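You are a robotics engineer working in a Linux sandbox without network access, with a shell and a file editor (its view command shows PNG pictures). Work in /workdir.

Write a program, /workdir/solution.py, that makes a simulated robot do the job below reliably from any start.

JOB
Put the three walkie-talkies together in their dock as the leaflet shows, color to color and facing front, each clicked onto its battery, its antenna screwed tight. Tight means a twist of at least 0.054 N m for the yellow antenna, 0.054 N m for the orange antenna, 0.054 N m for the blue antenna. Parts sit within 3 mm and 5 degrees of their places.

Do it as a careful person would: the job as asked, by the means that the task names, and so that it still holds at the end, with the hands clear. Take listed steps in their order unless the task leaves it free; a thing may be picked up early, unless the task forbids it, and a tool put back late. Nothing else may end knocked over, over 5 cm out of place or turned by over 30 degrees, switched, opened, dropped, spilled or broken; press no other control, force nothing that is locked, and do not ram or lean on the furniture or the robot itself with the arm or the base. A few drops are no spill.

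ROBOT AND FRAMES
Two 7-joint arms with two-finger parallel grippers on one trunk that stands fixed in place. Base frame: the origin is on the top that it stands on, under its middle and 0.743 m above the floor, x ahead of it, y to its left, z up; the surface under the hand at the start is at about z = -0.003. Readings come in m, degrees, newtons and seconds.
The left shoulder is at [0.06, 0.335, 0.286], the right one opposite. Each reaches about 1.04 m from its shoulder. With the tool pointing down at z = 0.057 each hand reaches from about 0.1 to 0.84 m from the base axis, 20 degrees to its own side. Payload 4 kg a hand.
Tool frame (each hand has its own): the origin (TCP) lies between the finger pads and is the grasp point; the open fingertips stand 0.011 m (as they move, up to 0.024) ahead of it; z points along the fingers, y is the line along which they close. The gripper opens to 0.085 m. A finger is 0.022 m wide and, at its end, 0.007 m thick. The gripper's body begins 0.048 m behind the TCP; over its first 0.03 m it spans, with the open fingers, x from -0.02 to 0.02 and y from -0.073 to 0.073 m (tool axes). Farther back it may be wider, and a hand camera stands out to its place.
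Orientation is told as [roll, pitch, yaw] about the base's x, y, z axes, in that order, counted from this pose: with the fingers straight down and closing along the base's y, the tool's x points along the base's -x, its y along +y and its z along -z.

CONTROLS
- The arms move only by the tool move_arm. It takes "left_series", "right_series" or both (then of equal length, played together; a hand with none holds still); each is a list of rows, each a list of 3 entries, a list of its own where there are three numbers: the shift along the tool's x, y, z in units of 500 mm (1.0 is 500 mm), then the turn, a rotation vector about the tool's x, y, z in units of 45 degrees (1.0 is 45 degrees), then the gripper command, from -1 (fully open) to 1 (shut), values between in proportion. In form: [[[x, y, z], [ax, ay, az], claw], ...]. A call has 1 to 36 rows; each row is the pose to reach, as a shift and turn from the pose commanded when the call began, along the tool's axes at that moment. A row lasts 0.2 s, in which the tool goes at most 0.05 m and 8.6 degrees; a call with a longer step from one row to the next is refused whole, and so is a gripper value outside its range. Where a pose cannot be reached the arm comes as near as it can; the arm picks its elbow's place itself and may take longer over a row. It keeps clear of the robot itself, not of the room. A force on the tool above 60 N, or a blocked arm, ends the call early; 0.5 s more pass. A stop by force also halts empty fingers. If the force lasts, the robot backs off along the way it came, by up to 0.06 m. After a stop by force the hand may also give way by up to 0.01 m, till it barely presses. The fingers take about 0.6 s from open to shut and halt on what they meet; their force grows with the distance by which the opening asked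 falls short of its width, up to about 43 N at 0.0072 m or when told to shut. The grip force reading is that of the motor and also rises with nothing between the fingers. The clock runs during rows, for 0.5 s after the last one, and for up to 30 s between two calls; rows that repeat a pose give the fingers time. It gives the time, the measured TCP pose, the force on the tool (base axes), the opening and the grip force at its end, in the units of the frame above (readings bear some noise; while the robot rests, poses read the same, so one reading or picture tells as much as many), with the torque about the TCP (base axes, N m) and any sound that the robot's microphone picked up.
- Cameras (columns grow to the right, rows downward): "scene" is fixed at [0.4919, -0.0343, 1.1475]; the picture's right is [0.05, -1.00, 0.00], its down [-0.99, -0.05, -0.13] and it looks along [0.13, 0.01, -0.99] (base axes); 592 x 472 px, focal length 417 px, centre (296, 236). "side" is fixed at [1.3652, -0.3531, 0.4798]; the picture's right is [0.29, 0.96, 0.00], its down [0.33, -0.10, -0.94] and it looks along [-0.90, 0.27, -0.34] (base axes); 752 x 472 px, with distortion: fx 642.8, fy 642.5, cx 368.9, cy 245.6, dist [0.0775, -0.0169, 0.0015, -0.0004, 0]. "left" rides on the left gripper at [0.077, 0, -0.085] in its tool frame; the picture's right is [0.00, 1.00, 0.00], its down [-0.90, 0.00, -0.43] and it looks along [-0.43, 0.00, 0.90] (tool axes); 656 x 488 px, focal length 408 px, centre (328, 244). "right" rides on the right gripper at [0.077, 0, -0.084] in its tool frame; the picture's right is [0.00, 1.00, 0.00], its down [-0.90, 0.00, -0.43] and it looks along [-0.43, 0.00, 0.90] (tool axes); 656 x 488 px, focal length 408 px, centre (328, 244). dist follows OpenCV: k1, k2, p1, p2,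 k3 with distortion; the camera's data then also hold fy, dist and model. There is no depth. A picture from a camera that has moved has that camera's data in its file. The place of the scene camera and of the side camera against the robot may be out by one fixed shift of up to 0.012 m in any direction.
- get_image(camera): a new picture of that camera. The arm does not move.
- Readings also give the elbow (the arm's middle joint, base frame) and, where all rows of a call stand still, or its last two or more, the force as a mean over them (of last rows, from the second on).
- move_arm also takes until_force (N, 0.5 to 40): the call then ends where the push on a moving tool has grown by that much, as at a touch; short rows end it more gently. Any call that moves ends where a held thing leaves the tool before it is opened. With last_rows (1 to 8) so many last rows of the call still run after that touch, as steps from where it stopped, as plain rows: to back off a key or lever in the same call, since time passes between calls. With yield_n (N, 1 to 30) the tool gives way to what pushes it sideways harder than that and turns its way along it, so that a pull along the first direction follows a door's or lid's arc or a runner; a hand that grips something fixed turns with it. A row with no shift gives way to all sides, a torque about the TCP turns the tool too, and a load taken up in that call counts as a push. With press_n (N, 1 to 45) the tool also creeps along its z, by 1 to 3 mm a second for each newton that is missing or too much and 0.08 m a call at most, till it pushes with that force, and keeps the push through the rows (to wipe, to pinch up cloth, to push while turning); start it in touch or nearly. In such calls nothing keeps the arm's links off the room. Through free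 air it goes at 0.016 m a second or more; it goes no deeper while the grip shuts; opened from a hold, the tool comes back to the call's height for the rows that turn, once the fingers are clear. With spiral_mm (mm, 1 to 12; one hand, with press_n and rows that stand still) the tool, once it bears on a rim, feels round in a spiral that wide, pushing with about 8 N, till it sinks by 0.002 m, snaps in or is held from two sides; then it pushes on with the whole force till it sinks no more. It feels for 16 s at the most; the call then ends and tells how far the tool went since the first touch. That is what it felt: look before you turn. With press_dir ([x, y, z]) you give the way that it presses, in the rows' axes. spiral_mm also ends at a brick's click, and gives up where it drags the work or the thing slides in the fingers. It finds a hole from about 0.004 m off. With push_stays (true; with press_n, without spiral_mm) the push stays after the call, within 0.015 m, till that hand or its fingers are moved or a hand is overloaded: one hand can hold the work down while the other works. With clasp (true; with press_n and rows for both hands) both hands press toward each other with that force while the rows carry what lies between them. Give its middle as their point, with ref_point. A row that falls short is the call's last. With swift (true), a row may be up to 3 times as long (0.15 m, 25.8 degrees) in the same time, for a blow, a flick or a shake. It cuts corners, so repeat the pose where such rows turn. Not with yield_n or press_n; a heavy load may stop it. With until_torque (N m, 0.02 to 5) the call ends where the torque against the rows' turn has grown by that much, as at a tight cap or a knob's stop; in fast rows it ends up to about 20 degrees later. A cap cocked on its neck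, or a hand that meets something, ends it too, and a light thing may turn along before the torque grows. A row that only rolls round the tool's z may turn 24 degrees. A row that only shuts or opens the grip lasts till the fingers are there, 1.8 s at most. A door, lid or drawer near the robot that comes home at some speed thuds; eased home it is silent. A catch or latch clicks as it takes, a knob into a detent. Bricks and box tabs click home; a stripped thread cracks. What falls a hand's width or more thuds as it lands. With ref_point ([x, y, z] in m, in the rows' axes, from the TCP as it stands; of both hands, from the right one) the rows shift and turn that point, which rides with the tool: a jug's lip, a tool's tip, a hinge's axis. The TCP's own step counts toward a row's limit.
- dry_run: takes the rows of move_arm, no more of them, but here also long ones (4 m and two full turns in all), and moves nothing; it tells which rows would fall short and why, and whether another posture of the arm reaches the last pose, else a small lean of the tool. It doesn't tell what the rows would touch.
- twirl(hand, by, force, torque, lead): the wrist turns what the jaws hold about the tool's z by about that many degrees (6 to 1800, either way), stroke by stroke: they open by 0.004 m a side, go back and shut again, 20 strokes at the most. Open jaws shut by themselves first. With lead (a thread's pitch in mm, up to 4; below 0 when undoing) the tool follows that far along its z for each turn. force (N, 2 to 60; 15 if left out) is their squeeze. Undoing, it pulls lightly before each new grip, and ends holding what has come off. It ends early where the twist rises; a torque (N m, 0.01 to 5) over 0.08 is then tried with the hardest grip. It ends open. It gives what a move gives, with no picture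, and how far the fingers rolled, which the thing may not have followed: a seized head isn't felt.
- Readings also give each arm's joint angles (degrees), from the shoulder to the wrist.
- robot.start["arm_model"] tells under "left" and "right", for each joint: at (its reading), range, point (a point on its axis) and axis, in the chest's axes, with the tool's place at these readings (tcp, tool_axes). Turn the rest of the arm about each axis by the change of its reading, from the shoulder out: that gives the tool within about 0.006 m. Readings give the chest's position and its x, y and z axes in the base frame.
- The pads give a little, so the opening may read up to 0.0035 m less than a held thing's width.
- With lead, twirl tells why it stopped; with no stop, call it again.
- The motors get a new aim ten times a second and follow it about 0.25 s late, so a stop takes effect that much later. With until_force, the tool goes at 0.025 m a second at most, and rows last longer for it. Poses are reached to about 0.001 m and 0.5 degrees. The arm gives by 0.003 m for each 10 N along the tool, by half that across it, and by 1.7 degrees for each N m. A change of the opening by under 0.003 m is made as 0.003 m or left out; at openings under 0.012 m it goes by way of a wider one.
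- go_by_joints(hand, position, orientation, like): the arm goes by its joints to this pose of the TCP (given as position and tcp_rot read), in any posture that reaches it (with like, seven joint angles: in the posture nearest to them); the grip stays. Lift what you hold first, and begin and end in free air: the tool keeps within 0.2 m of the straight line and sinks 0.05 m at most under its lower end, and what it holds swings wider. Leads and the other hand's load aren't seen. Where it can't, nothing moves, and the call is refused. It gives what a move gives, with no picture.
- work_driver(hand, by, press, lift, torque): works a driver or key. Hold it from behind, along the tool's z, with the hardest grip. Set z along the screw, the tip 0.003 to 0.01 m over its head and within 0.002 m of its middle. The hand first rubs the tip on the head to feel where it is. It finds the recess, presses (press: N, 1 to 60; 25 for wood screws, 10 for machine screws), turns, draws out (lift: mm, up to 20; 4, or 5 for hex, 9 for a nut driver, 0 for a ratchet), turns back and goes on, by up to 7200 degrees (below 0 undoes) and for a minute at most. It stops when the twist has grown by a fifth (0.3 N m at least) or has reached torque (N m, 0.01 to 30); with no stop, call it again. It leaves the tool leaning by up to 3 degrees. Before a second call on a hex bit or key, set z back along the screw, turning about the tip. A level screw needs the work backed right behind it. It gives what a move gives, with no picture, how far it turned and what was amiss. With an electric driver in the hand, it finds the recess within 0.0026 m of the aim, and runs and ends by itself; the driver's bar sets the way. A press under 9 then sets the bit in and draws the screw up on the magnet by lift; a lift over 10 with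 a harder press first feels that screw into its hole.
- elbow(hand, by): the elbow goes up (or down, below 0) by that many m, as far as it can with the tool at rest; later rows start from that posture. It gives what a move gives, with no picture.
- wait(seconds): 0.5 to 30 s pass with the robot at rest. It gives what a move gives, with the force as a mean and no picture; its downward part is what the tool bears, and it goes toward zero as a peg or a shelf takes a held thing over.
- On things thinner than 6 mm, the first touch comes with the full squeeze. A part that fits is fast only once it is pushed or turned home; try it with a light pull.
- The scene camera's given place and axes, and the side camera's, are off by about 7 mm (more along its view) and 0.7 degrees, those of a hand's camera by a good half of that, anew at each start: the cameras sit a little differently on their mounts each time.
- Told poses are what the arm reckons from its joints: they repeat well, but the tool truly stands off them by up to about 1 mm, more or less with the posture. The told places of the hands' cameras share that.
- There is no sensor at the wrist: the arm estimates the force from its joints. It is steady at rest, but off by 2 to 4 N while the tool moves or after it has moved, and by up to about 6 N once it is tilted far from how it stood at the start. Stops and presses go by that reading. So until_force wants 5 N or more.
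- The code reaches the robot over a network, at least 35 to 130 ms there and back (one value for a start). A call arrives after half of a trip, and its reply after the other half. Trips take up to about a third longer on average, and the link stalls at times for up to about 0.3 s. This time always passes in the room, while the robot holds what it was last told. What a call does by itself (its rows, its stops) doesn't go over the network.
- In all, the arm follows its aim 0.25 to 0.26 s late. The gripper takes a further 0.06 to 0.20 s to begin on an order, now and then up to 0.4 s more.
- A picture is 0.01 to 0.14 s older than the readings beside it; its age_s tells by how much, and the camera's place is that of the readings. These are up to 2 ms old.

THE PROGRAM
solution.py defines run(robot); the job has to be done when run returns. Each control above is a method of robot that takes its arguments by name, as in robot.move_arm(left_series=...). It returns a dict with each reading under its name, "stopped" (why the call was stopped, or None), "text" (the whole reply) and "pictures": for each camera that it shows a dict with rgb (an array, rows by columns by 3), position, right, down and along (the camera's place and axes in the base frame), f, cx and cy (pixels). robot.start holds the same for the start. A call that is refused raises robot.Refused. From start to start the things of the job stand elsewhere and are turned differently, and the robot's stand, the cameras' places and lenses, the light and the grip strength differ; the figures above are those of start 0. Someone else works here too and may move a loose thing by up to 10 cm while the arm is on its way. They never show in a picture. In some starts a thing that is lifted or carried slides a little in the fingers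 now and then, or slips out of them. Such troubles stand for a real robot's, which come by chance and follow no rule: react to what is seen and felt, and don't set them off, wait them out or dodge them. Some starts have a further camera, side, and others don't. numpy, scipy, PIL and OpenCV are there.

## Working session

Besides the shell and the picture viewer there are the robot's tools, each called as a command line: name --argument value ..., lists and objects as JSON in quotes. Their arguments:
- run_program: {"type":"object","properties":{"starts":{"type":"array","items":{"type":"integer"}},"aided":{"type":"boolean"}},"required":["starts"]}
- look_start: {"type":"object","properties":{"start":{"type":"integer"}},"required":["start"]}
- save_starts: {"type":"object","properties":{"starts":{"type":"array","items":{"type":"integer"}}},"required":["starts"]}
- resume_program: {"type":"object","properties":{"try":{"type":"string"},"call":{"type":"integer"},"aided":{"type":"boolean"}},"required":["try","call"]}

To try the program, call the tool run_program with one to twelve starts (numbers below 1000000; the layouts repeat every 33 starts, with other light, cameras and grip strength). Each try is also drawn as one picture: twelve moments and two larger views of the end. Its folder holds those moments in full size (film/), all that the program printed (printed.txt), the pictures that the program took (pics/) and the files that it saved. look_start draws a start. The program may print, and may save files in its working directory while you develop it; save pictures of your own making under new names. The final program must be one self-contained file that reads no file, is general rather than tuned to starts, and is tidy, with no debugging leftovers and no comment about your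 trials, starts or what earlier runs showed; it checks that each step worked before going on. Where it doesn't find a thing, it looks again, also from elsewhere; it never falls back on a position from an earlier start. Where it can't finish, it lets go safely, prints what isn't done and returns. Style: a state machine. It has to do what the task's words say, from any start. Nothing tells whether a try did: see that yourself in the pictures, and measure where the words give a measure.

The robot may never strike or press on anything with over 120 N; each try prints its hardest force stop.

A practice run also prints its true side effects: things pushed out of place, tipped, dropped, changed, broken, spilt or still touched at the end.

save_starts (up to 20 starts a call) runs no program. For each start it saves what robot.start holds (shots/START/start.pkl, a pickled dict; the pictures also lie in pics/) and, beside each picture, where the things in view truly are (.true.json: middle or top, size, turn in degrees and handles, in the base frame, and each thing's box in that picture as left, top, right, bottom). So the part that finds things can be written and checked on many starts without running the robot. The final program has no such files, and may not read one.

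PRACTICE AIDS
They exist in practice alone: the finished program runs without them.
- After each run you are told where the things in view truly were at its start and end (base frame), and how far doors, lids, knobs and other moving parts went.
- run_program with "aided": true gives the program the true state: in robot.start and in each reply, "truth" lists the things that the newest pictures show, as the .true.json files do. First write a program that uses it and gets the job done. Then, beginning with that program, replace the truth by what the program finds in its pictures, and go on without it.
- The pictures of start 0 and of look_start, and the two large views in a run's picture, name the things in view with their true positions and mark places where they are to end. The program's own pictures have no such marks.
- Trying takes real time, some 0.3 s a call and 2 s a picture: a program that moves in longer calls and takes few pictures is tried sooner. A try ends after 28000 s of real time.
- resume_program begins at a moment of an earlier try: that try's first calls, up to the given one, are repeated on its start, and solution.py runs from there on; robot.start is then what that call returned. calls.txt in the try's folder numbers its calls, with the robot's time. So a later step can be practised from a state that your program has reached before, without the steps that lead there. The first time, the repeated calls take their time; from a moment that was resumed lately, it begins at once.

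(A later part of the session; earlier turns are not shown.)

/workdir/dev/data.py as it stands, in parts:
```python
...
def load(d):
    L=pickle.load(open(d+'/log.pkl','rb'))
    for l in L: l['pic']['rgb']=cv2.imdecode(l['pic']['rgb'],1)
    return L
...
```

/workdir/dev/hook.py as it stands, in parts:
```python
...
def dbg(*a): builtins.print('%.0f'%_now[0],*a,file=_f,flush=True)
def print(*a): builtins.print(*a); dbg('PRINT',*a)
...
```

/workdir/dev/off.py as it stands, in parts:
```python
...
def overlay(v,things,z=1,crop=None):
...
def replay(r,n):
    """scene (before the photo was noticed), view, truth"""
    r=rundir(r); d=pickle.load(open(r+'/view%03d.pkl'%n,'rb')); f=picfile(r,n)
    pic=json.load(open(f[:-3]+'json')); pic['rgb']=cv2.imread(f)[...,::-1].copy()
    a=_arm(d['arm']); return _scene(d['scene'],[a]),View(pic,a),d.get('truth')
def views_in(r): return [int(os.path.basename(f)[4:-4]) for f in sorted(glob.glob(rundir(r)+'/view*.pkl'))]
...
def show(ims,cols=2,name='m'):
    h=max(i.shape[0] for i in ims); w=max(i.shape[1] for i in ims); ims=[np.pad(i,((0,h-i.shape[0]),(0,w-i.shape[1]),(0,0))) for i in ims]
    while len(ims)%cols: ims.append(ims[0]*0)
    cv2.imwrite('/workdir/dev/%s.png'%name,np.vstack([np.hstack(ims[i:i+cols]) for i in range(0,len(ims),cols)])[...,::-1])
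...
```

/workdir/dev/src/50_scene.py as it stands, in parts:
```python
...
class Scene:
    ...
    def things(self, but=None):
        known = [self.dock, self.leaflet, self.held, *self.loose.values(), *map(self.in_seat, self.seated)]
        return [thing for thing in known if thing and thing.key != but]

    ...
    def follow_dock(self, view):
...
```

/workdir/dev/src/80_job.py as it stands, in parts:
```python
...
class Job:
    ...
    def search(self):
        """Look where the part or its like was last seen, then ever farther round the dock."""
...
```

```bash
cd /workdir; f(){ grep -E "^[0-9]+ +\. [0-9]+ [a-z_]+ $2 " runs/019_start$1/dbg.txt | sed 's/ F \[.*//' | sed 's/  */ /g' | awk '$6>=12 || $4!="move_"' | head -${3:-40}; }; f 19 r; echo; f 21 l 30; echo; f 17 r 25
```

```text
10 . 3 elbow r 0 [ 447.2 -309.6 265.6] j [-16 15 -25 99 7 68 170]
17 . 5 move_ r 36 [ 252.9 -655.2 385.8] j [-48 9 14 83 -2 89 92]
27 . 10 move_ r 36 [ 522.2 -128.3 398.9] j [ 8 19 -24 70 8 81 -48]
38 . 20 move_ r 14 [527.3 100.1 208.5] j [ 38 51 -14 46 11 84 -108]
51 . 34 elbow r 0 [523.7 115.5 124.8] j [ 38 56 -14 52 12 73 100]
58 . 36 move_ r 31 [ 247.3 -663. 385.8] j [-37 9 30 83 -5 89 92]
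132 . 84 move_ r 34 [ 568.8 -129.9 122.6] j [20 42 -3 80 2 58 58]
137 . 87 move_ r 14 [ 568.3 -132.4 53.7] j [20 48 -3 84 3 49 59]
154 . 101 move_ r 13 [ 650.7 -164.4 137.8] j [16 49 1 62 -1 69 45]
160 . 107 move_ r 13 [ 647.3 -166. 50.7] j [ 9 49 -3 85 -12 35 47]
168 . 111 move_ r 20 [511.2 207.1 140. ] j [ 66 58 30 48 -14 68 -51]
185 . 121 move_ r 33 [ 242. -661.5 387.2] j [ 61 -32 83 84 33 99 -89]
491 . 309 elbow r 0 [ 241.6 -661.1 387.4] j [ 75 -11 130 84 8 89 -60]
498 . 311 move_ r 32 [ 645.3 -224.4 107.8] j [164 -60 124 70 49 74 -39]
502 . 314 move_ r 13 [ 642.4 -222.6 37.2] j [164 -65 127 74 52 66 -42]
506 . 317 elbow r 0 [ 642.2 -223.2 62.2] j [174 -55 151 73 27 59 -26]
507 . 324 elbow r 0 [ 642.2 -223.2 61.9] j [174 -55 151 73 27 59 -26]
512 . 332 elbow r 0 [ 642.2 -223.2 92.5] j [174 -52 152 71 25 62 -24]
513 . 339 elbow r 0 [ 642.1 -223.4 92.2] j [174 -52 152 71 25 62 -24]
518 . 347 elbow r 0 [ 642. -223.2 122.2] j [174 -50 150 70 25 66 -24]
520 . 354 elbow r 0 [ 641.9 -223.3 122. ] j [174 -50 150 70 25 66 -24]
522 . 362 elbow r 0 [ 642.4 -223.6 152.2] j [174 -48 151 67 23 70 -22]
525 . 370 elbow r 0 [ 641.7 -223. 182.2] j [175 -46 151 65 21 74 -21]
533 . 377 move_ r 36 [ 642.4 -222.3 37.9] j [169 -60 140 74 39 60 -34]
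537 . 380 elbow r 0 [ 642.7 -223.2 107.9] j [174 -51 151 70 25 64 -24]
540 . 382 move_ r 12 [ 428.9 -262.7 405.5] j [143 -12 124 81 10 93 -18]
548 . 383 go_by r 0 [ 429. -261.9 405.8] j [-28 14 -51 78 11 94 -21]
550 . 384 elbow r 0 [ 429. -262.4 405.6] j [-13 10 -29 78 5 93 -15]
555 . 386 move_ r 21 [ 246. -662.9 383.5] j [-54 9 9 82 -2 89 -7]

6 . 2 move_ l 28 [251.4 664.3 385.6] j [-37 10 29 82 -5 89 92]
74 . 38 move_ l 36 [312. 33. 251.2] j [ 22 19 -37 99 12 67 75]
85 . 48 move_ l 12 [337.4 -79.1 146. ] j [ 53 27 2 106 -13 34 -57]
91 . 54 move_ l 16 [231.9 184.2 280.1] j [ 61 -10 17 121 3 69 -90]
96 . 57 move_ l 15 [ 321.9 -121.8 280.5] j [ 68 30 15 71 -8 80 -99]
110 . 63 move_ l 32 [255.1 664.8 387.6] j [ 64 -24 99 82 23 94 -109]
266 . 167 elbow l 0 [255.1 664.6 387.8] j [ 89 -11 145 82 6 89 -89]
274 . 169 move_ l 36 [519.4 73. 135.1] j [148 -73 110 86 13 57 73]
280 . 173 move_ l 14 [506.2 -48.1 23.6] j [165 -92 109 70 21 60 95]
286 . 176 elbow l 0 [506.2 -48.2 48. ] j [174 -75 141 71 -20 62 120]
287 . 183 elbow l 0 [506.3 -48.3 47.8] j [175 -74 144 71 -24 63 122]
291 . 191 elbow l 0 [505.7 -48.3 78. ] j [174 -72 142 72 -23 64 120]
292 . 198 elbow l 0 [506.6 -48.5 78. ] j [175 -71 144 72 -24 64 121]
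296 . 206 elbow l 0 [506.4 -48.6 108.2] j [174 -69 141 72 -23 65 118]
297 . 213 elbow l 0 [506.2 -48.6 108. ] j [175 -68 144 72 -27 66 120]
300 . 221 elbow l 0 [506.1 -48. 138.3] j [175 -65 144 72 -27 68 118]
307 . 228 move_ l 29 [506.7 -48.3 23.6] j [172 -80 136 70 -14 60 118]
310 . 231 elbow l 0 [536.6 3.6 59.1] j [173 -73 149 66 -26 72 125]
314 . 233 move_ l 15 [374.7 117.1 406. ] j [162 -15 114 80 14 94 74]
323 . 234 go_by l 0 [375. 117.1 405.7] j [-12 20 -68 77 18 96 68]
325 . 235 elbow l 0 [374.8 117.1 405.7] j [ 4 12 -39 77 8 93 78]
331 . 237 move_ l 28 [250.9 663.4 383.4] j [-49 10 15 82 -3 89 89]

8 . 3 elbow r 0 [ 410.5 -356.1 339.9] j [112 -12 107 96 11 81 173]
16 . 5 move_ r 36 [ 440.6 -358.7 402.7] j [143 -10 144 80 6 92 -68]
26 . 7 go_by r 0 [ 443.7 -358.5 405.8] j [-32 12 -36 77 7 93 -93]
30 . 9 move_ r 17 [ 255.4 -657.8 386.8] j [-67 9 -9 82 1 89 -88]
38 . 13 move_ r 36 [ 294. -305.9 398.1] j [-37 -13 -31 99 -6 92 44]
44 . 14 move_ r 28 [348.3 -39.9 406.7] j [ 5 24 -64 72 21 97 115]
46 . 16 elbow r 0 [348.3 -39.9 406.7] j [ 16 18 -43 72 12 95 124]
55 . 24 move_ r 12 [427.5 -28.3 212.2] j [ 21 30 -29 88 16 66 82]
73 . 39 move_ r 30 [ 254.3 -656.8 387.2] j [ 66 -18 107 83 17 92 -103]
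116 . 67 elbow r 0 [ 254.6 -656.1 387.1] j [ 68 -15 114 83 14 90 -100]
123 . 69 move_ r 30 [ 610.8 -247.6 125.8] j [157 -57 118 79 51 74 -84]
127 . 72 move_ r 13 [ 611.4 -246.4 57. ] j [158 -62 122 82 54 66 -86]
131 . 75 elbow r 0 [ 611.7 -246. 81.5] j [173 -48 156 81 22 55 -64]
133 . 77 move_ r 13 [ 532.6 -117.4 112.5] j [175 -48 131 89 40 62 -97]
134 . 78 elbow r 0 [ 532.7 -117.4 112.3] j [175 -48 131 89 40 62 -97]
138 . 80 move_ r 15 [561.1 -87.9 249.4] j [174 -52 107 68 50 91 -11]
141 . 82 elbow r 0 [561. -87.7 249.6] j [175 -49 114 68 44 88 -8]
148 . 87 move_ r 14 [ 680.5 -207.7 54.1] j [170 -66 131 62 46 71 -40]
152 . 90 elbow r 0 [ 680.5 -207.3 78.1] j [175 -59 146 61 31 68 -32]
165 . 101 elbow r 0 [509.4 -99.8 146.6] j [174 -46 125 90 41 66 -13]
169 . 103 move_ r 17 [ 565.6 -170.2 121.6] j [161 -62 106 86 60 78 86]
174 . 106 move_ r 14 [ 566.6 -168.7 52.3] j [161 -68 109 89 66 72 84]
178 . 109 elbow r 0 [ 566.4 -168.5 76.7] j [174 -49 142 87 34 55 105]
181 . 111 move_ r 12 [445.7 -38. 144.8] j [175 -58 101 95 58 78 52]
191 . 120 elbow r 0 [447.3 -40.4 146.2] j [175 -56 104 94 56 76 55]
```

```bash
cd /workdir; grep -E "calib|accept|leaflet" runs/019_start18/dbg.txt | dev/c; awk '$1>=125 && $1<=186' runs/019_start18/dbg.txt | grep -vE "move_ . [1-4] " | dev/c 200 | head -50
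```

```text
27 accept True 0.91 err[ 1. -1.5 -4. ] yaw 0 tilt 0/0
33 leaflet 255 [ 503.7 -359.8 -7. ] 0.043083631666455846
48 calib right 5 [-1.3 -1.9 -2.1 -0.1 0.1 0.3] [0.96, 0.85, 0.96, 0.88, 0.93] err[-1. -0.8 -0.1] yaw -0 tilt 0/0
77 calib left 5 [ 2.6 1.5 -1.2 0.1 0.1 -0. ] [0.92, 0.91, 0.96, 0.89, 0.88] err[-0.1 0. -1.4] yaw 0 tilt 0/0
127 pic 80 0.1s dock True sh 0.43 g 0.88 err[-1. -0.9 -1.4] yaw -0 tilt 0/0
127 held g 0.76 moved [ 0. 0.2 -0.7 0. 0.1 -0. ] err[ 0.1 -1.7 1.2] yaw -1 tilt 0/1 prior err[ 0.2 -1.7 1.9] yaw -0 tilt 0/1
130 . 82 move_ r 9 [403.4 -72.7 69.1] j [ 27 36 -14 108 14 37 -90] F [0.9, -1.0, 1.5] Mz 0.11 op 0.0319 39.3 STOP stopped in (right hand): the force on the tool changed by as muc 
130 proud 2.9
131 == CHECK battery orange
133 . 84 move_ r 6 [402.1 -72.4 149.5] j [ 26 28 -16 104 10 50 -87] F [1.1, -0.8, 0.9] Mz 0.11 op 0.0431 0.1 
133 pic 85 0.1s dock True sh 0.62 g 0.89 err[-1.4 -1.1 -1.4] yaw -0 tilt 0/0
133 is_seated battery orange True sh 1.02 g 0.89 err[-0.4 -2.1 -1.4] yaw -1 tilt 0/0
133 == CHOOSE battery orange
133 plan 0.4s yellow battery ('0.54', 'right', (90, 0), False)
133 plan 0.5s blue battery ('1.02', 'right', (0, 0), False)
133 == PICK battery yellow
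138 . 87 move_ r 14 [ 694.4 -208.6 125.1] j [ 10 55 -3 51 3 73 -92] F [0.7, 0.6, 0.8] Mz 0.07 op 0.0631 0.0 
138 pic 88 0.1s dock True sh 0.11 g 0.95 err[-7.3 4.5 -1.4] yaw 0 tilt 0/0
138 exp yellow battery g 0.88 m 1085 err[-0.8 -0.6 -0.2] yaw -0 tilt 0/0
142 . 90 move_ r 13 [ 694.1 -207.1 56.6] j [ 9 59 -4 56 4 65 -93] F [0.4, -0.1, 0.6] Mz 0.16 op 0.0631 0.1 
145 == INSERT battery yellow
150 . 94 move_ r 19 [ 466.9 -123.8 145. ] j [ 1 37 -40 97 28 56 -1] F [0.3, 0.2, -0.7] Mz 0.02 op 0.0539 39.6 
150 pic 95 0.1s dock True sh 0.58 g 0.62 err[-7.4 4.5 -1.4] yaw -0 tilt 0/0
150 held g 0.27 moved [-0.1 -0.1 -0.5 -0. 0. -0. ] err[-0.2 -1.1 16.7] yaw 0 tilt 0/0 prior err[-0.3 -1.1 17.2] yaw 0 tilt 0/0
151 pic 97 0.1s dock True sh 0.42 g 0.64 err[-7.7 4.4 -1.4] yaw 0 tilt 0/0
151 held g 0.91 moved [ 0. 0.4 -16.8 -0.2 -0.1 -0. ] err[-0.7 -1.9 -0.6] yaw 0 tilt 0/0 prior err[-0.3 -1.5 16.2] yaw 0 tilt 0/0
154 . 99 move_ r 8 [ 465.9 -123.9 111.7] j [ 3 39 -38 99 30 52 -3] F [0.2, -0.1, 1.0] Mz -0.04 op 0.0539 39.5 STOP stopped in (right hand): the force on the tool changed by as muc 
155 . 100 move_ r 8 [ 465.6 -123.9 111.7] j [ 3 39 -38 100 30 52 -3] F [-0.2, 0.0, 1.9] Mz -0.02 op 0.0539 40.0 STOP stopped in (right hand): the force on the tool changed by as muc 
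155 proud 29.0
157 pic 103 0.1s dock True sh 0.46 g 0.64 err[-7.6 4.2 -1.4] yaw 0 tilt 0/0
157 held g 0.91 moved [ 0.1 0.3 0. -0. 0. -0. ] err[-0.6 -1.4 -0.6] yaw 0 tilt 0/0 prior err[-0.4 -1.2 -0.7] yaw 0 tilt 0/0
159 . 105 move_ r 9 [ 467.3 -123.7 111.7] j [ 3 39 -38 99 30 52 -3] F [1.5, -0.6, 1.9] Mz 0.1 op 0.0539 39.6 STOP stopped in (right hand): the force on the tool changed by as muc 
160 . 106 move_ r 8 [ 466.8 -124.2 111.7] j [ 3 39 -37 100 29 51 -3] F [-0.1, -1.0, 1.6] Mz 0.17 op 0.0539 39.9 STOP stopped in (right hand): the force on the tool changed by as muc 
160 proud 29.1
162 pic 109 0.1s dock True sh 0.46 g 0.64 err[-7.6 4.2 -1.4] yaw -0 tilt 0/0
162 held g 0.91 moved [-0.1 0. -0.1 -0. -0.1 -0.1] err[-1. -1.3 -0.2] yaw 0 tilt 0/0 prior err[-1.1 -1.1 -0.2] yaw 0 tilt 0/0
165 . 111 move_ r 9 [ 465.6 -122.5 111.6] j [ 3 39 -37 99 29 52 -3] F [0.1, -0.5, 1.8] Mz 0.07 op 0.0539 40.0 STOP stopped in (right hand): the force on the tool changed by as muc 
166 . 112 move_ r 7 [ 465.5 -122.6 111.5] j [ 3 39 -37 100 29 52 -3] F [0.8, -0.8, 1.4] Mz 0.07 op 0.0539 40.3 STOP stopped in (right hand): the force on the tool changed by as muc 
166 proud 28.8
168 pic 115 0.1s dock True sh 0.46 g 0.64 err[-7.6 4.3 -1.4] yaw 0 tilt 0/0
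168 held g 0.91 moved [ 0.1 0. 0. -0. 0. -0. ] err[-0.6 -1.1 -0.1] yaw -0 tilt 0/0 prior err[-0.5 -1.1 -0.1] yaw -0 tilt 0/0
170 . 117 move_ r 9 [ 469. -125.8 111.5] j [ 3 39 -37 99 29 52 -2] F [0.1, 0.3, 2.4] Mz 0.06 op 0.0539 40.2 STOP stopped in (right hand): the force on the tool changed by as muc 
172 . 118 move_ r 7 [ 468.8 -125.5 111.5] j [ 3 39 -36 99 29 52 -2] F [0.1, -0.5, 1.3] Mz 0.05 op 0.0539 39.6 STOP stopped in (right hand): the force on the tool changed by as muc 
172 proud 28.8
174 pic 121 0.1s dock True sh 0.46 g 0.64 err[-7.8 4.3 -1.4] yaw 0 tilt 0/0
174 held g 0.90 moved [ 0.2 -0.1 0.1 -0.1 -0.1 0. ] err[-0.9 -2. -0.9] yaw 0 tilt 0/0 prior err[-0.8 -2.1 -1.1] yaw 0 tilt 0/0
176 . 123 move_ r 9 [ 464.8 -125. 111.5] j [ 4 39 -36 100 29 51 -2] F [0.5, -0.4, 1.1] Mz 0.14 op 0.0539 40.0 STOP stopped in (right hand): the force on the tool changed by as muc 
177 . 124 move_ r 7 [ 465.3 -124.8 111.5] j [ 4 39 -36 100 28 51 -2] F [0.2, 0.2, 0.8] Mz 0.08 op 0.0539 39.9 STOP stopped in (right hand): the force on the tool changed by as muc 
177 proud 29.0
179 pic 127 0.1s dock True sh 0.46 g 0.63 err[-7.8 4.3 -1.4] yaw -0 tilt 0/0
179 held g 0.91 moved [-0. 0. 0.1 0. -0. 0. ] err[-1. -1.2 -0.6] yaw 0 tilt 0/1 prior err[-1. -1.2 -0.7] yaw 0 tilt 0/1
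182 . 129 move_ r 9 [ 467.7 -121.9 110.9] j [ 4 39 -36 99 28 52 -2] F [0.5, -1.2, 1.5] Mz 0.2 op 0.0539 39.8 STOP stopped in (right hand): the force on the tool changed by as muc 
183 . 130 move_ r 7 [ 467.7 -122. 110.9] j [ 4 39 -36 99 28 51 -2] F [0.3, 0.3, 1.9] Mz 0.15 op 0.0539 39.7 STOP stopped in (right hand): the force on the tool changed by as muc 
183 proud 28.5
```

```bash
cd /workdir; dev/py - <<'E'
from off import *
import re
ims=[]
for n in (88,95):
    s,v,T=replay('019_start18',n); d0=s.dock; ims.append(overlay(v,s.things())); s.follow_dock(v); ims.append(overlay(v,s.things()))
show(ims,2)
rows=[]
for f in glob.glob('/workdir/runs/01[69]_*/dbg.txt'):
    for l in open(f):
        m=re.search(r'pic (\d+) .* dock (\w+) sh (\S+) g (\S+) err\[(.*?)\]',l)
        if m: rows.append((f.split('/')[-2],int(m[1]),m[2]=='True',float(m[3]),float(m[4]),np.hypot(*np.array(m[5].split(),float)[:2])))
import collections
A=np.array([r[2:] for r in rows if r[0]!='019_start18'],float)
for lo,hi in ((.1,.15),(.15,.2),(.2,.3),(.3,.5),(.5,1.2)):
    B=A[(A[:,1]>=lo)&(A[:,1]<hi)]; print(lo,hi,len(B),'acc',B[:,0].mean().round(2),'grade',np.percentile(B[:,2],[0,2,10,50]),'err',np.percentile(B[:,3],[50,90,98,100]))
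print([r for r in rows if r[5]>2.3 and r[2] and r[0]!='019_start18'][:30])
print([r[:5] for r in rows if r[4]<.72 and r[3]>.2 and r[0]!='019_start18'][:40])
E
```

```text
0.1 0.15 50 acc 0.88 grade [0.61 0.71 0.8  0.91] err [1.1  4.35 5.17 5.66]
0.15 0.2 61 acc 1.0 grade [0.76 0.77 0.83 0.94] err [1.1  2.56 4.41 5.26]
0.2 0.3 122 acc 1.0 grade [0.77 0.82 0.86 0.93] err [0.82 1.92 3.37 4.  ]
0.3 0.5 427 acc 1.0 grade [0.79 0.81 0.86 0.91] err [0.81 2.11 3.49 4.53]
0.5 1.2 189 acc 1.0 grade [0.73 0.78 0.84 0.91] err [0.85 2.42 3.   5.61]
[('016_start3', 61, True, 0.43, 0.92, np.float64(3.88329756778952)), ('016_start3', 64, True, 0.16, 0.85, np.float64(3.2649655434629015)), ('016_start3', 81, True, 0.37, 0.91, np.float64(4.527692569068709)), ('016_start3', 170, True, 0.58, 0.91, np.float64(2.3430749027719964)), ('016_start3', 235, True, 0.54, 0.88, np.float64(2.9832867780352594)), ('016_start3', 241, True, 0.1, 0.94, np.float64(3.9012818406262317)), ('016_start8', 64, True, 0.24, 0.89, np.float64(2.5612496949731396)), ('016_start8', 81, True, 0.35, 0.89, np.float64(4.004996878900157)), ('016_start8', 143, True, 0.16, 0.83, np.float64(2.3021728866442674)), ('019_start17', 289, True, 0.31, 0.86, np.float64(4.459820624195552)), ('016_start2', 80, True, 0.43, 0.93, np.float64(2.884441020371191)), ('016_start2', 83, True, 0.11, 0.87, np.float64(2.483948469674844)), ('016_start2', 92, True, 0.5, 0.93, np.float64(3.0528675044947495)), ('016_start2', 172, True, 0.17, 0.76, np.float64(2.5553864678361276)), ('016_start2', 224, True, 0.33, 0.91, np.float64(3.1016124838541645)), ('016_start2', 226, True, 0.36, 0.87, np.float64(2.927456233660889)), ('016_start2', 234, True, 0.37, 0.89, np.float64(3.22490309931942)), ('016_start2', 245, True, 0.4, 0.91, np.float64(2.6476404589747453)),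 ('019_start19', 57, True, 0.85, 0.91, np.float64(2.505992817228334)), ('019_start19', 212, True, 0.21, 0.87, np.float64(4.004996878900157)), ('019_start19', 215, True, 0.56, 0.85, np.float64(5.60802995712398)), ('019_start19', 368, True, 0.1, 0.8, np.float64(3.1064449134018135)), ('019_start19', 376, True, 0.16, 0.78, np.float64(3.6345563690772495)), ('016_start4', 70, True, 0.6, 0.91, np.float64(2.5179356624028344)), ('016_start4', 87, True, 0.37, 0.88, np.float64(3.944616584663204)), ('016_start4', 125, True, 0.14, 0.94, np.float64(4.022437072223753)), ('016_start4', 214, True, 0.45, 0.9, np.float64(2.5495097567963922)), ('016_start4', 245, True, 0.1, 0.95, np.float64(5.660388679233962)), ('019_start8', 85, True, 0.23, 0.87, np.float64(2.9410882339705484)), ('019_start8', 149, True, 0.15, 0.95, np.float64(3.710795063055895))]
[]
```

View /workdir/dev/m.png

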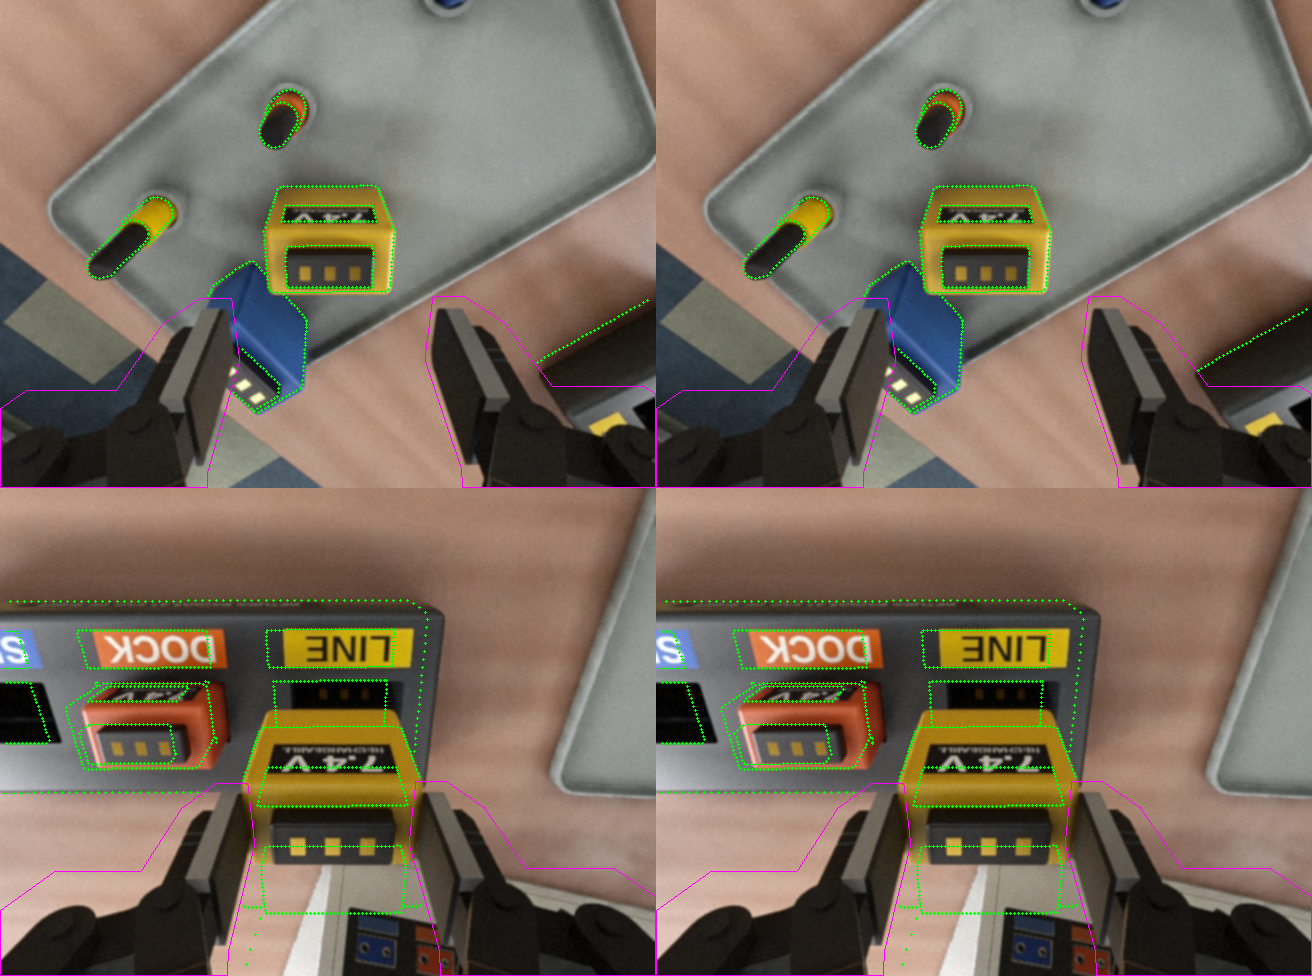

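```bash
cd /workdir; dev/py - <<'E'
from off import *
for r in sorted(glob.glob('/workdir/runs/01[69]_*')):
    st=int(r.split('start')[1]); prev={}; held=set()
    for f in glob.glob('/workdir/shots/%d/pics/*.true.json'%st):
        j=json.load(open(f)); j=j if isinstance(j,list) else j.get('things',j)
        for t in j: prev[t['name']]=t
    for n in views_in(r):
        d=pickle.load(open(r+'/view%03d.pkl'%n,'rb')); T=d['truth']; h=d['scene']['held']
        if h: held.add(f"{h[1]} {'walkie-talkie' if h[0]=='radio' else h[0]}")
        for k,t in T.items():
            if k in prev and k not in held and np.linalg.norm(np.subtract(t['centre'],prev[k]['centre']))>.004: print(r[-11:],n,k,prev[k]['centre'],t['centre'],prev[k]['yaw'],t['yaw'])
            prev[k]=t
E
```

```text
/016_start1 106 pump spring [0.585, -0.235, -0.366] [0.367, 0.012, -0.366] 131.0 131.0
/016_start1 117 pump spring [0.367, 0.012, -0.366] [0.585, -0.235, -0.366] 131.0 131.0
/016_start1 124 pump spring [0.585, -0.235, -0.366] [0.367, 0.012, -0.366] 131.0 131.0
/016_start1 250 pump spring [0.367, 0.012, -0.366] [0.585, -0.235, -0.366] 131.0 131.0
016_start12 96 pump spring [0.48, -0.093, -0.371] [0.494, 0.236, -0.371] 88.0 88.0
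016_start12 106 pump spring [0.494, 0.236, -0.371] [0.48, -0.093, -0.371] 88.0 88.0
016_start12 113 pump spring [0.48, -0.093, -0.371] [0.494, 0.236, -0.371] 88.0 88.0
016_start12 227 pump spring [0.494, 0.236, -0.371] [0.48, -0.093, -0.371] 88.0 88.0
/016_start2 77 pump spring [0.51, -0.065, -0.364] [0.516, 0.265, -0.364] 89.0 89.0
/016_start2 92 pump spring [0.516, 0.265, -0.364] [0.51, -0.065, -0.364] 89.0 89.0
/016_start2 140 pump spring [0.51, -0.065, -0.364] [0.516, 0.265, -0.364] 89.0 89.0
/016_start2 255 pump spring [0.516, 0.265, -0.364] [0.51, -0.065, -0.364] 89.0 89.0
/016_start3 204 orange walkie-talkie [0.292, 0.215, 0.014] [1.004, 0.633, -0.73] 27.0 6.0
/016_start4 97 pump barrel [0.549, -0.296, -0.337] [0.328, -0.05, -0.337] 132.0 132.0
/016_start4 102 pump plunger [0.592, -0.344, -0.349] [0.285, -0.002, -0.349] 132.0 132.0
/016_start4 102 pump spring [0.595, -0.254, -0.368] [0.374, -0.009, -0.368] 132.0 132.0
/016_start4 114 pump barrel [0.328, -0.05, -0.337] [0.549, -0.296, -0.337] 132.0 132.0
/016_start4 114 pump plunger [0.285, -0.002, -0.349] [0.592, -0.344, -0.349] 132.0 132.0
/016_start4 114 pump spring [0.374, -0.009, -0.368] [0.595, -0.254, -0.368] 132.0 132.0
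/016_start4 135 pump barrel [0.549, -0.296, -0.337] [0.328, -0.05, -0.337] 132.0 132.0
/016_start4 140 pump plunger [0.592, -0.344, -0.349] [0.285, -0.002, -0.349] 132.0 132.0
/016_start4 140 pump spring [0.595, -0.254, -0.368] [0.374, -0.009, -0.368] 132.0 132.0
/016_start4 140 pump collar [0.638, -0.303, -0.385] [0.331, 0.039, -0.385] 132.0 132.0
/016_start4 245 pump barrel [0.328, -0.05, -0.337] [0.549, -0.296, -0.337] 132.0 132.0
/016_start4 253 pump plunger [0.285, -0.002, -0.349] [0.592, -0.344, -0.349] 132.0 132.0
/016_start4 253 pump spring [0.374, -0.009, -0.368] [0.595, -0.254, -0.368] 132.0 132.0
/016_start4 316 pump collar [0.331, 0.039, -0.385] [0.638, -0.303, -0.385] 132.0 132.0
/016_start8 78 pump barrel [0.419, -0.104, -0.333] [0.44, 0.226, -0.333] 86.0 86.0
/016_start8 88 pump barrel [0.44, 0.226, -0.333] [0.419, -0.104, -0.333] 86.0 86.0
/016_start8 90 pump barrel [0.419, -0.104, -0.333] [0.44, 0.226, -0.333] 86.0 86.0
/016_start8 105 pump barrel [0.44, 0.226, -0.333] [0.419, -0.104, -0.333] 86.0 86.0
/016_start8 107 pump barrel [0.419, -0.104, -0.333] [0.44, 0.226, -0.333] 86.0 86.0
/016_start8 202 pump barrel [0.44, 0.226, -0.333] [0.419, -0.104, -0.333] 86.0 86.0
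/016_start9 160 orange walkie-talkie [0.189, 0.189, 0.014] [0.185, 0.185, 0.014] -61.0 -64.0
019_start10 74 pump barrel [0.455, -0.213, -0.337] [0.425, 0.116, -0.337] 95.0 95.0
019_start10 92 pump barrel [0.425, 0.116, -0.337] [0.455, -0.213, -0.337] 95.0 95.0
019_start10 94 pump barrel [0.455, -0.213, -0.337] [0.425, 0.116, -0.337] 95.0 95.0
019_start10 109 pump barrel [0.425, 0.116, -0.337] [0.455, -0.213, -0.337] 95.0 95.0
019_start10 116 pump barrel [0.455, -0.213, -0.337] [0.425, 0.116, -0.337] 95.0 95.0
019_start10 216 pump barrel [0.425, 0.116, -0.337] [0.455, -0.213, -0.337] 95.0 95.0
019_start11 77 pump spring [0.497, -0.115, -0.365] [0.53, 0.213, -0.365] 84.0 84.0
019_start11 95 yellow battery [0.515, -0.104, 0.033] [0.537, -0.057, 0.021] -85.0 -25.0
019_start11 95 blue battery [0.606, -0.086, 0.033] [0.605, -0.078, 0.033] 89.0 88.0
019_start11 95 yellow antenna [0.605, -0.166, 0.038] [0.602, -0.157, 0.038] 89.0 88.0
019_start11 95 orange antenna [0.52, -0.164, 0.038] [0.517, -0.154, 0.038] 89.0 88.0
019_start11 95 blue antenna [0.435, -0.162, 0.038] [0.432, -0.152, 0.038] 89.0 88.0
019_start11 95 battery tray [0.521, -0.119, 0.004] [0.519, -0.109, 0.004] 89.0 88.0
019_start11 95 pump spring [0.53, 0.213, -0.365] [0.497, -0.115, -0.365] 84.0 84.0
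019_start11 112 pump spring [0.497, -0.115, -0.365] [0.53, 0.213, -0.365] 84.0 84.0
019_start11 122 pump spring [0.53, 0.213, -0.365] [0.497, -0.115, -0.365] 84.0 84.0
019_start11 127 pump spring [0.497, -0.115, -0.365] [0.53, 0.213, -0.365] 84.0 84.0
019_start11 258 pump spring [0.53, 0.213, -0.365] [0.497, -0.115, -0.365] 84.0 84.0
019_start14 81 pump barrel [0.58, -0.293, -0.336] [0.344, -0.063, -0.336] 136.0 136.0
019_start14 86 pump spring [0.624, -0.249, -0.367] [0.387, -0.019, -0.367] 136.0 136.0
019_start14 86 pump plunger [0.627, -0.339, -0.348] [0.297, -0.018, -0.348] 136.0 136.0
019_start14 99 pump barrel [0.344, -0.063, -0.336] [0.58, -0.293, -0.336] 136.0 136.0
019_start14 99 pump spring [0.387, -0.019, -0.367] [0.624, -0.249, -0.367] 136.0 136.0
019_start14 99 pump plunger [0.297, -0.018, -0.348] [0.627, -0.339, -0.348] 136.0 136.0
019_start14 101 pump barrel [0.58, -0.293, -0.336] [0.344, -0.063, -0.336] 136.0 136.0
019_start14 106 pump spring [0.624, -0.249, -0.367] [0.387, -0.019, -0.367] 136.0 136.0
019_start14 106 pump plunger [0.627, -0.339, -0.348] [0.297, -0.018, -0.348] 136.0 136.0
019_start14 116 pump barrel [0.344, -0.063, -0.336] [0.58, -0.293, -0.336] 136.0 136.0
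019_start14 116 pump spring [0.387, -0.019, -0.367] [0.624, -0.249, -0.367] 136.0 136.0
019_start14 116 pump plunger [0.297, -0.018, -0.348] [0.627, -0.339, -0.348] 136.0 136.0
019_start14 163 pump barrel [0.58, -0.293, -0.336] [0.344, -0.063, -0.336] 136.0 136.0
019_start14 163 pump spring [0.624, -0.249, -0.367] [0.387, -0.019, -0.367] 136.0 136.0
019_start14 168 pump plunger [0.627, -0.339, -0.348] [0.297, -0.018, -0.348] 136.0 136.0
019_start14 298 pump barrel [0.344, -0.063, -0.336] [0.58, -0.293, -0.336] 136.0 136.0
019_start14 298 pump plunger [0.297, -0.018, -0.348] [0.627, -0.339, -0.348] 136.0 136.0
019_start14 363 pump spring [0.387, -0.019, -0.367] [0.624, -0.249, -0.367] 136.0 136.0
019_start17 81 orange battery [0.611, -0.247, 0.031] [0.566, -0.169, 0.027] 139.0 146.0
019_start17 339 yellow walkie-talkie [0.19, 0.158, 0.014] [0.206, 0.158, 0.014] -83.0 -80.0
019_start19 75 pump barrel [0.449, -0.136, -0.336] [0.475, 0.193, -0.336] 85.0 85.0
019_start19 80 pump plunger [0.444, -0.201, -0.348] [0.481, 0.257, -0.348] 85.0 85.0
019_start19 80 pump spring [0.511, -0.141, -0.367] [0.537, 0.188, -0.367] 85.0 85.0
019_start19 92 pump barrel [0.475, 0.193, -0.336] [0.449, -0.136, -0.336] 85.0 85.0
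019_start19 92 pump plunger [0.481, 0.257, -0.348] [0.444, -0.201, -0.348] 85.0 85.0
019_start19 92 pump spring [0.537, 0.188, -0.367] [0.511, -0.141, -0.367] 85.0 85.0
019_start19 114 pump barrel [0.449, -0.136, -0.336] [0.475, 0.193, -0.336] 85.0 85.0
019_start19 119 pump plunger [0.444, -0.201, -0.348] [0.481, 0.257, -0.348] 85.0 85.0
019_start19 119 pump spring [0.511, -0.141, -0.367] [0.537, 0.188, -0.367] 85.0 85.0
019_start19 244 pump barrel [0.475, 0.193, -0.336] [0.449, -0.136, -0.336] 85.0 85.0
019_start19 251 pump plunger [0.481, 0.257, -0.348] [0.444, -0.201, -0.348] 85.0 85.0
019_start19 251 pump spring [0.537, 0.188, -0.367] [0.511, -0.141, -0.367] 85.0 85.0
019_start19 323 pump collar [0.542, 0.252, -0.384] [0.505, -0.206, -0.384] 85.0 85.0
/019_start4 84 pump barrel [0.549, -0.296, -0.337] [0.328, -0.05, -0.337] 132.0 132.0
/019_start4 89 pump spring [0.595, -0.254, -0.368] [0.374, -0.009, -0.368] 132.0 132.0
/019_start4 99 pump barrel [0.328, -0.05, -0.337] [0.549, -0.296, -0.337] 132.0 132.0
/019_start4 99 pump spring [0.374, -0.009, -0.368] [0.595, -0.254, -0.368] 132.0 132.0
/019_start4 99 pump plunger [0.285, -0.002, -0.349] [0.592, -0.344, -0.349] 132.0 132.0
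/019_start4 101 pump barrel [0.549, -0.296, -0.337] [0.328, -0.05, -0.337] 132.0 132.0
/019_start4 106 pump spring [0.595, -0.254, -0.368] [0.374, -0.009, -0.368] 132.0 132.0
/019_start4 106 pump plunger [0.592, -0.344, -0.349] [0.285, -0.002, -0.349] 132.0 132.0
/019_start4 116 pump barrel [0.328, -0.05, -0.337] [0.549, -0.296, -0.337] 132.0 132.0
/019_start4 116 pump spring [0.374, -0.009, -0.368] [0.595, -0.254, -0.368] 132.0 132.0
/019_start4 116 pump plunger [0.285, -0.002, -0.349] [0.592, -0.344, -0.349] 132.0 132.0
/019_start8 74 pump barrel [0.419, -0.104, -0.333] [0.44, 0.226, -0.333] 86.0 86.0
/019_start8 92 pump barrel [0.44, 0.226, -0.333] [0.419, -0.104, -0.333] 86.0 86.0
/019_start8 99 pump barrel [0.419, -0.104, -0.333] [0.44, 0.226, -0.333] 86.0 86.0
/019_start8 109 pump barrel [0.44, 0.226, -0.333] [0.419, -0.104, -0.333] 86.0 86.0
/019_start8 111 pump barrel [0.419, -0.104, -0.333] [0.44, 0.226, -0.333] 86.0 86.0
/019_start8 208 pump barrel [0.44, 0.226, -0.333] [0.419, -0.104, -0.333] 86.0 86.0
```

```bash
cd /workdir; n=$(grep -n "held thing left" runs/019_start11/dbg.txt | head -1 | cut -d: -f1); sed -n "$((n-9)),$((n+32))p" runs/019_start11/dbg.txt | dev/c 190; python3 - <<'E'
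import glob,re
for f in sorted(glob.glob('/workdir/runs/01[69]_*/dbg.txt')):
    out=[];key=''
    for l in open(f):
        m=re.search(r'== (INSERT|SET_DOWN) (\w+) (\w+)',l)
        if m: key=m[2][0]+m[3][0]
        m=re.search(r'held g (\S+) moved \[(.*?)\]',l)
        if m:
            v=list(map(float,m[2].split()))
            if max(map(abs,v))>3 or float(m[1])<.65: out.append('%s(%.0f,%.0f,%.0f|%.0f g%s)'%(key,*v[:3],max(map(abs,v[3:])),m[1]))
        if 'slipped' in l: out.append(key+'-OUT')
    if out: print(f.split('/')[-2],*out)
E
```

```text
124 == PICK battery yellow
129 . 82 move_ l 13 [ 514.7 -104.7 128.4] j [46 52 5 58 -4 70 44] F [-0.1, 1.2, -0.1] Mz -0.02 op 0.0415 0.2 
129 pic 83 0.1s dock True sh 0.42 g 0.86 err[-0.3 -0.1 0.4] yaw 0 tilt 0/0
129 exp yellow battery g 0.92 m 191 err[-0.5 0.1 -0.1] yaw 0 tilt 0/0
130 . 84 move_ l 1 [ 514.7 -104. 123.6] j [46 52 5 58 -4 70 43] F [0.8, 0.3, 0.8] Mz 0.03 op 0.0415 0.0 
134 . 85 move_ l 14 [ 514.2 -103.7 58.1] j [46 56 4 62 -4 62 44] F [0.5, 0.3, -0.1] Mz -0.06 op 0.0415 0.0 
135 . 86 move_ l 1 [ 514.4 -103.6 58.3] j [45 57 4 62 -4 62 44] F [0.1, 0.8, -0.2] Mz -0.12 op 0.0319 50.6 
136 . 87 move_ l 3 [ 514.1 -103.5 82.8] j [45 55 4 61 -4 64 44] F [0.0, 0.7, -1.9] Mz -0.19 op 0.0319 51.0 
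136 == INSERT battery yellow
139 . 89 move_ l 25 [511.1 -38.9 92.3] j [ 49 49 20 74 -18 60 -8] F [0.6, -1.2, 3.3] Mz -0.16 op 0.0161 50.4 STOP stopped in (left hand): the held thing left the tool; the comma 
139 PRINT insert: the left arm was stopped: stopped in (left hand): the held thing left the tool; the commanded pose is now the measured one
139 == RECOVER battery yellow
140 . 90 move_ l 4 [511. -38.5 122.5] j [ 49 47 20 72 -17 64 -9] F [-0.4, 0.5, -1.3] Mz -0.14 op 0.0161 51.0 
140 == CHOOSE battery yellow
140 plan 0.6s yellow battery ('0.05', 'left', (180, 0), False)
140 == INSERT battery yellow
143 . 92 move_ l 15 [503.2 14.6 122.8] j [ 54 44 34 82 -27 62 -51] F [-0.3, 0.7, 0.5] Mz -0.1 op 0.0 40.6 STOP stopped in (left hand): the held thing left the tool; the comman 
143 PRINT insert: the yellow battery slipped out of the fingers
143 == RECOVER battery yellow
143 == CHOOSE battery yellow
143 == SEARCH battery yellow
147 . 94 move_ l 14 [533.3 -15.1 251. ] j [ 44 41 17 58 -11 83 16] F [-0.8, 0.3, 0.2] Mz 0.0 op 0.0848 0.1 
147 pic 95 0.7s dock True sh 0.69 g 0.92 err[-0.1 -0.5 0.4] yaw 0 tilt 0/0
147 NEW yellow battery g 0.90 m 793 err[-0.9 -0.8 -4.2] yaw 1 tilt 90/84
147 NEW orange antenna g 0.82 m 0 err[ 0.8 -1.2 -0.2] yaw 0 tilt 0/0
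147 NEW blue antenna g 0.81 m 0 err[ 0.9 -0.7 -0.3] yaw 0 tilt 0/0
147 == CHOOSE battery yellow
147 plan 0.8s yellow battery None
147 plan 0.7s blue battery ('0.99', 'left', (0, 0), False)
147 == PICK battery blue
152 . 97 move_ l 9 [606.9 -84.9 128.1] j [39 63 6 35 -6 83 56] F [0.1, 0.2, 0.2] Mz -0.09 op 0.0413 0.1 
152 pic 98 0.3s dock False sh 0.08 g 0.66 err[-0.1 -0.5 0.4] yaw 0 tilt 0/0
152 exp blue battery g 0.92 m 978 err[-0.3 -0. -0.1] yaw 0 tilt 0/0
152 NEW yellow antenna g 0.85 m 0 err[ 0.3 -1. -0. ] yaw 0 tilt 0/0
153 . 99 move_ l 1 [604.5 -78.4 123.1] j [38 62 6 37 -5 82 57] F [0.5, -0.6, 0.4] Mz -0.11 op 0.0413 0.1 
156 . 100 move_ l 13 [604.4 -78.2 57.8] j [38 65 5 43 -5 73 57] F [-0.3, 0.2, 0.3] Mz -0.01 op 0.0413 0.0 
158 . 101 move_ l 1 [604.5 -78.3 58.2] j [38 65 5 43 -5 73 57] F [-0.4, 0.2, 0.8] Mz -0.01 op 0.0319 50.8 
159 . 102 move_ l 3 [605.2 -78.3 81.7] j [38 64 5 41 -5 76 57] F [0.8, 0.5, -1.6] Mz -0.05 op 0.0319 50.4 
159 == INSERT battery blue
163 . 104 move_ l 15 [508.7 233.3 147.8] j [16 30 5 98 -3 52 86] F [0.2, 0.1, -0.2] Mz -0.13 op 0.0319 50.8 
163 pic 105 0.1s dock True sh 0.20 g 0.94 err[ 0.8 -0.4 0.4] yaw 0 tilt 0/0
163 held g 0.81 moved [ 0. -0.2 0.6 -0. 0.1 0.1] err[-0.1 -0.4 0. ] yaw -0 tilt 0/0 prior err[-0.2 -0.4 -0.5] yaw -0 tilt 0/0
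016_start0 ry(0,-4,-0|2 g0.96) ry(0,-4,-0|0 g0.95) ro(0,2,-6|2 g0.95) ro(-0,0,-6|0 g0.90) ry(0,-3,-0|3 g0.88)
016_start1 ro(0,-10,-0|7 g0.96)
016_start12 bo(-0,0,-4|1 g0.84) ro(0,-4,-3|0 g0.92)
016_start2 bo(-1,-0,-5|1 g0.93) by-OUT bb-OUT bb(0,0,-6|0 g0.92) ry(0,-5,-5|2 g0.84)
016_start3 ro-OUT
016_start5 rb(0,0,-3|0 g0.94) ry-OUT ab(0,0,-5|0 g0.99)
016_start7 by(-1,0,-6|0 g0.92)
019_start0 ry-OUT ro-OUT ro(0,0,-6|1 g0.91)
019_start11 by-OUT by(-0,-2,0|3 g0.92) ry(-0,0,-4|0 g0.88)
019_start17 bo-OUT by(0,-1,-3|0 g0.89) ry-OUT
019_start18 by(-0,-0,-0|0 g0.27) by(0,0,-17|0 g0.91) bb(1,0,-1|0 g0.61) ry(-1,0,-8|1 g0.88)
019_start21 bb(0,-0,-5|0 g0.87)
019_start3 bo(-0,0,-4|0 g0.86)
```

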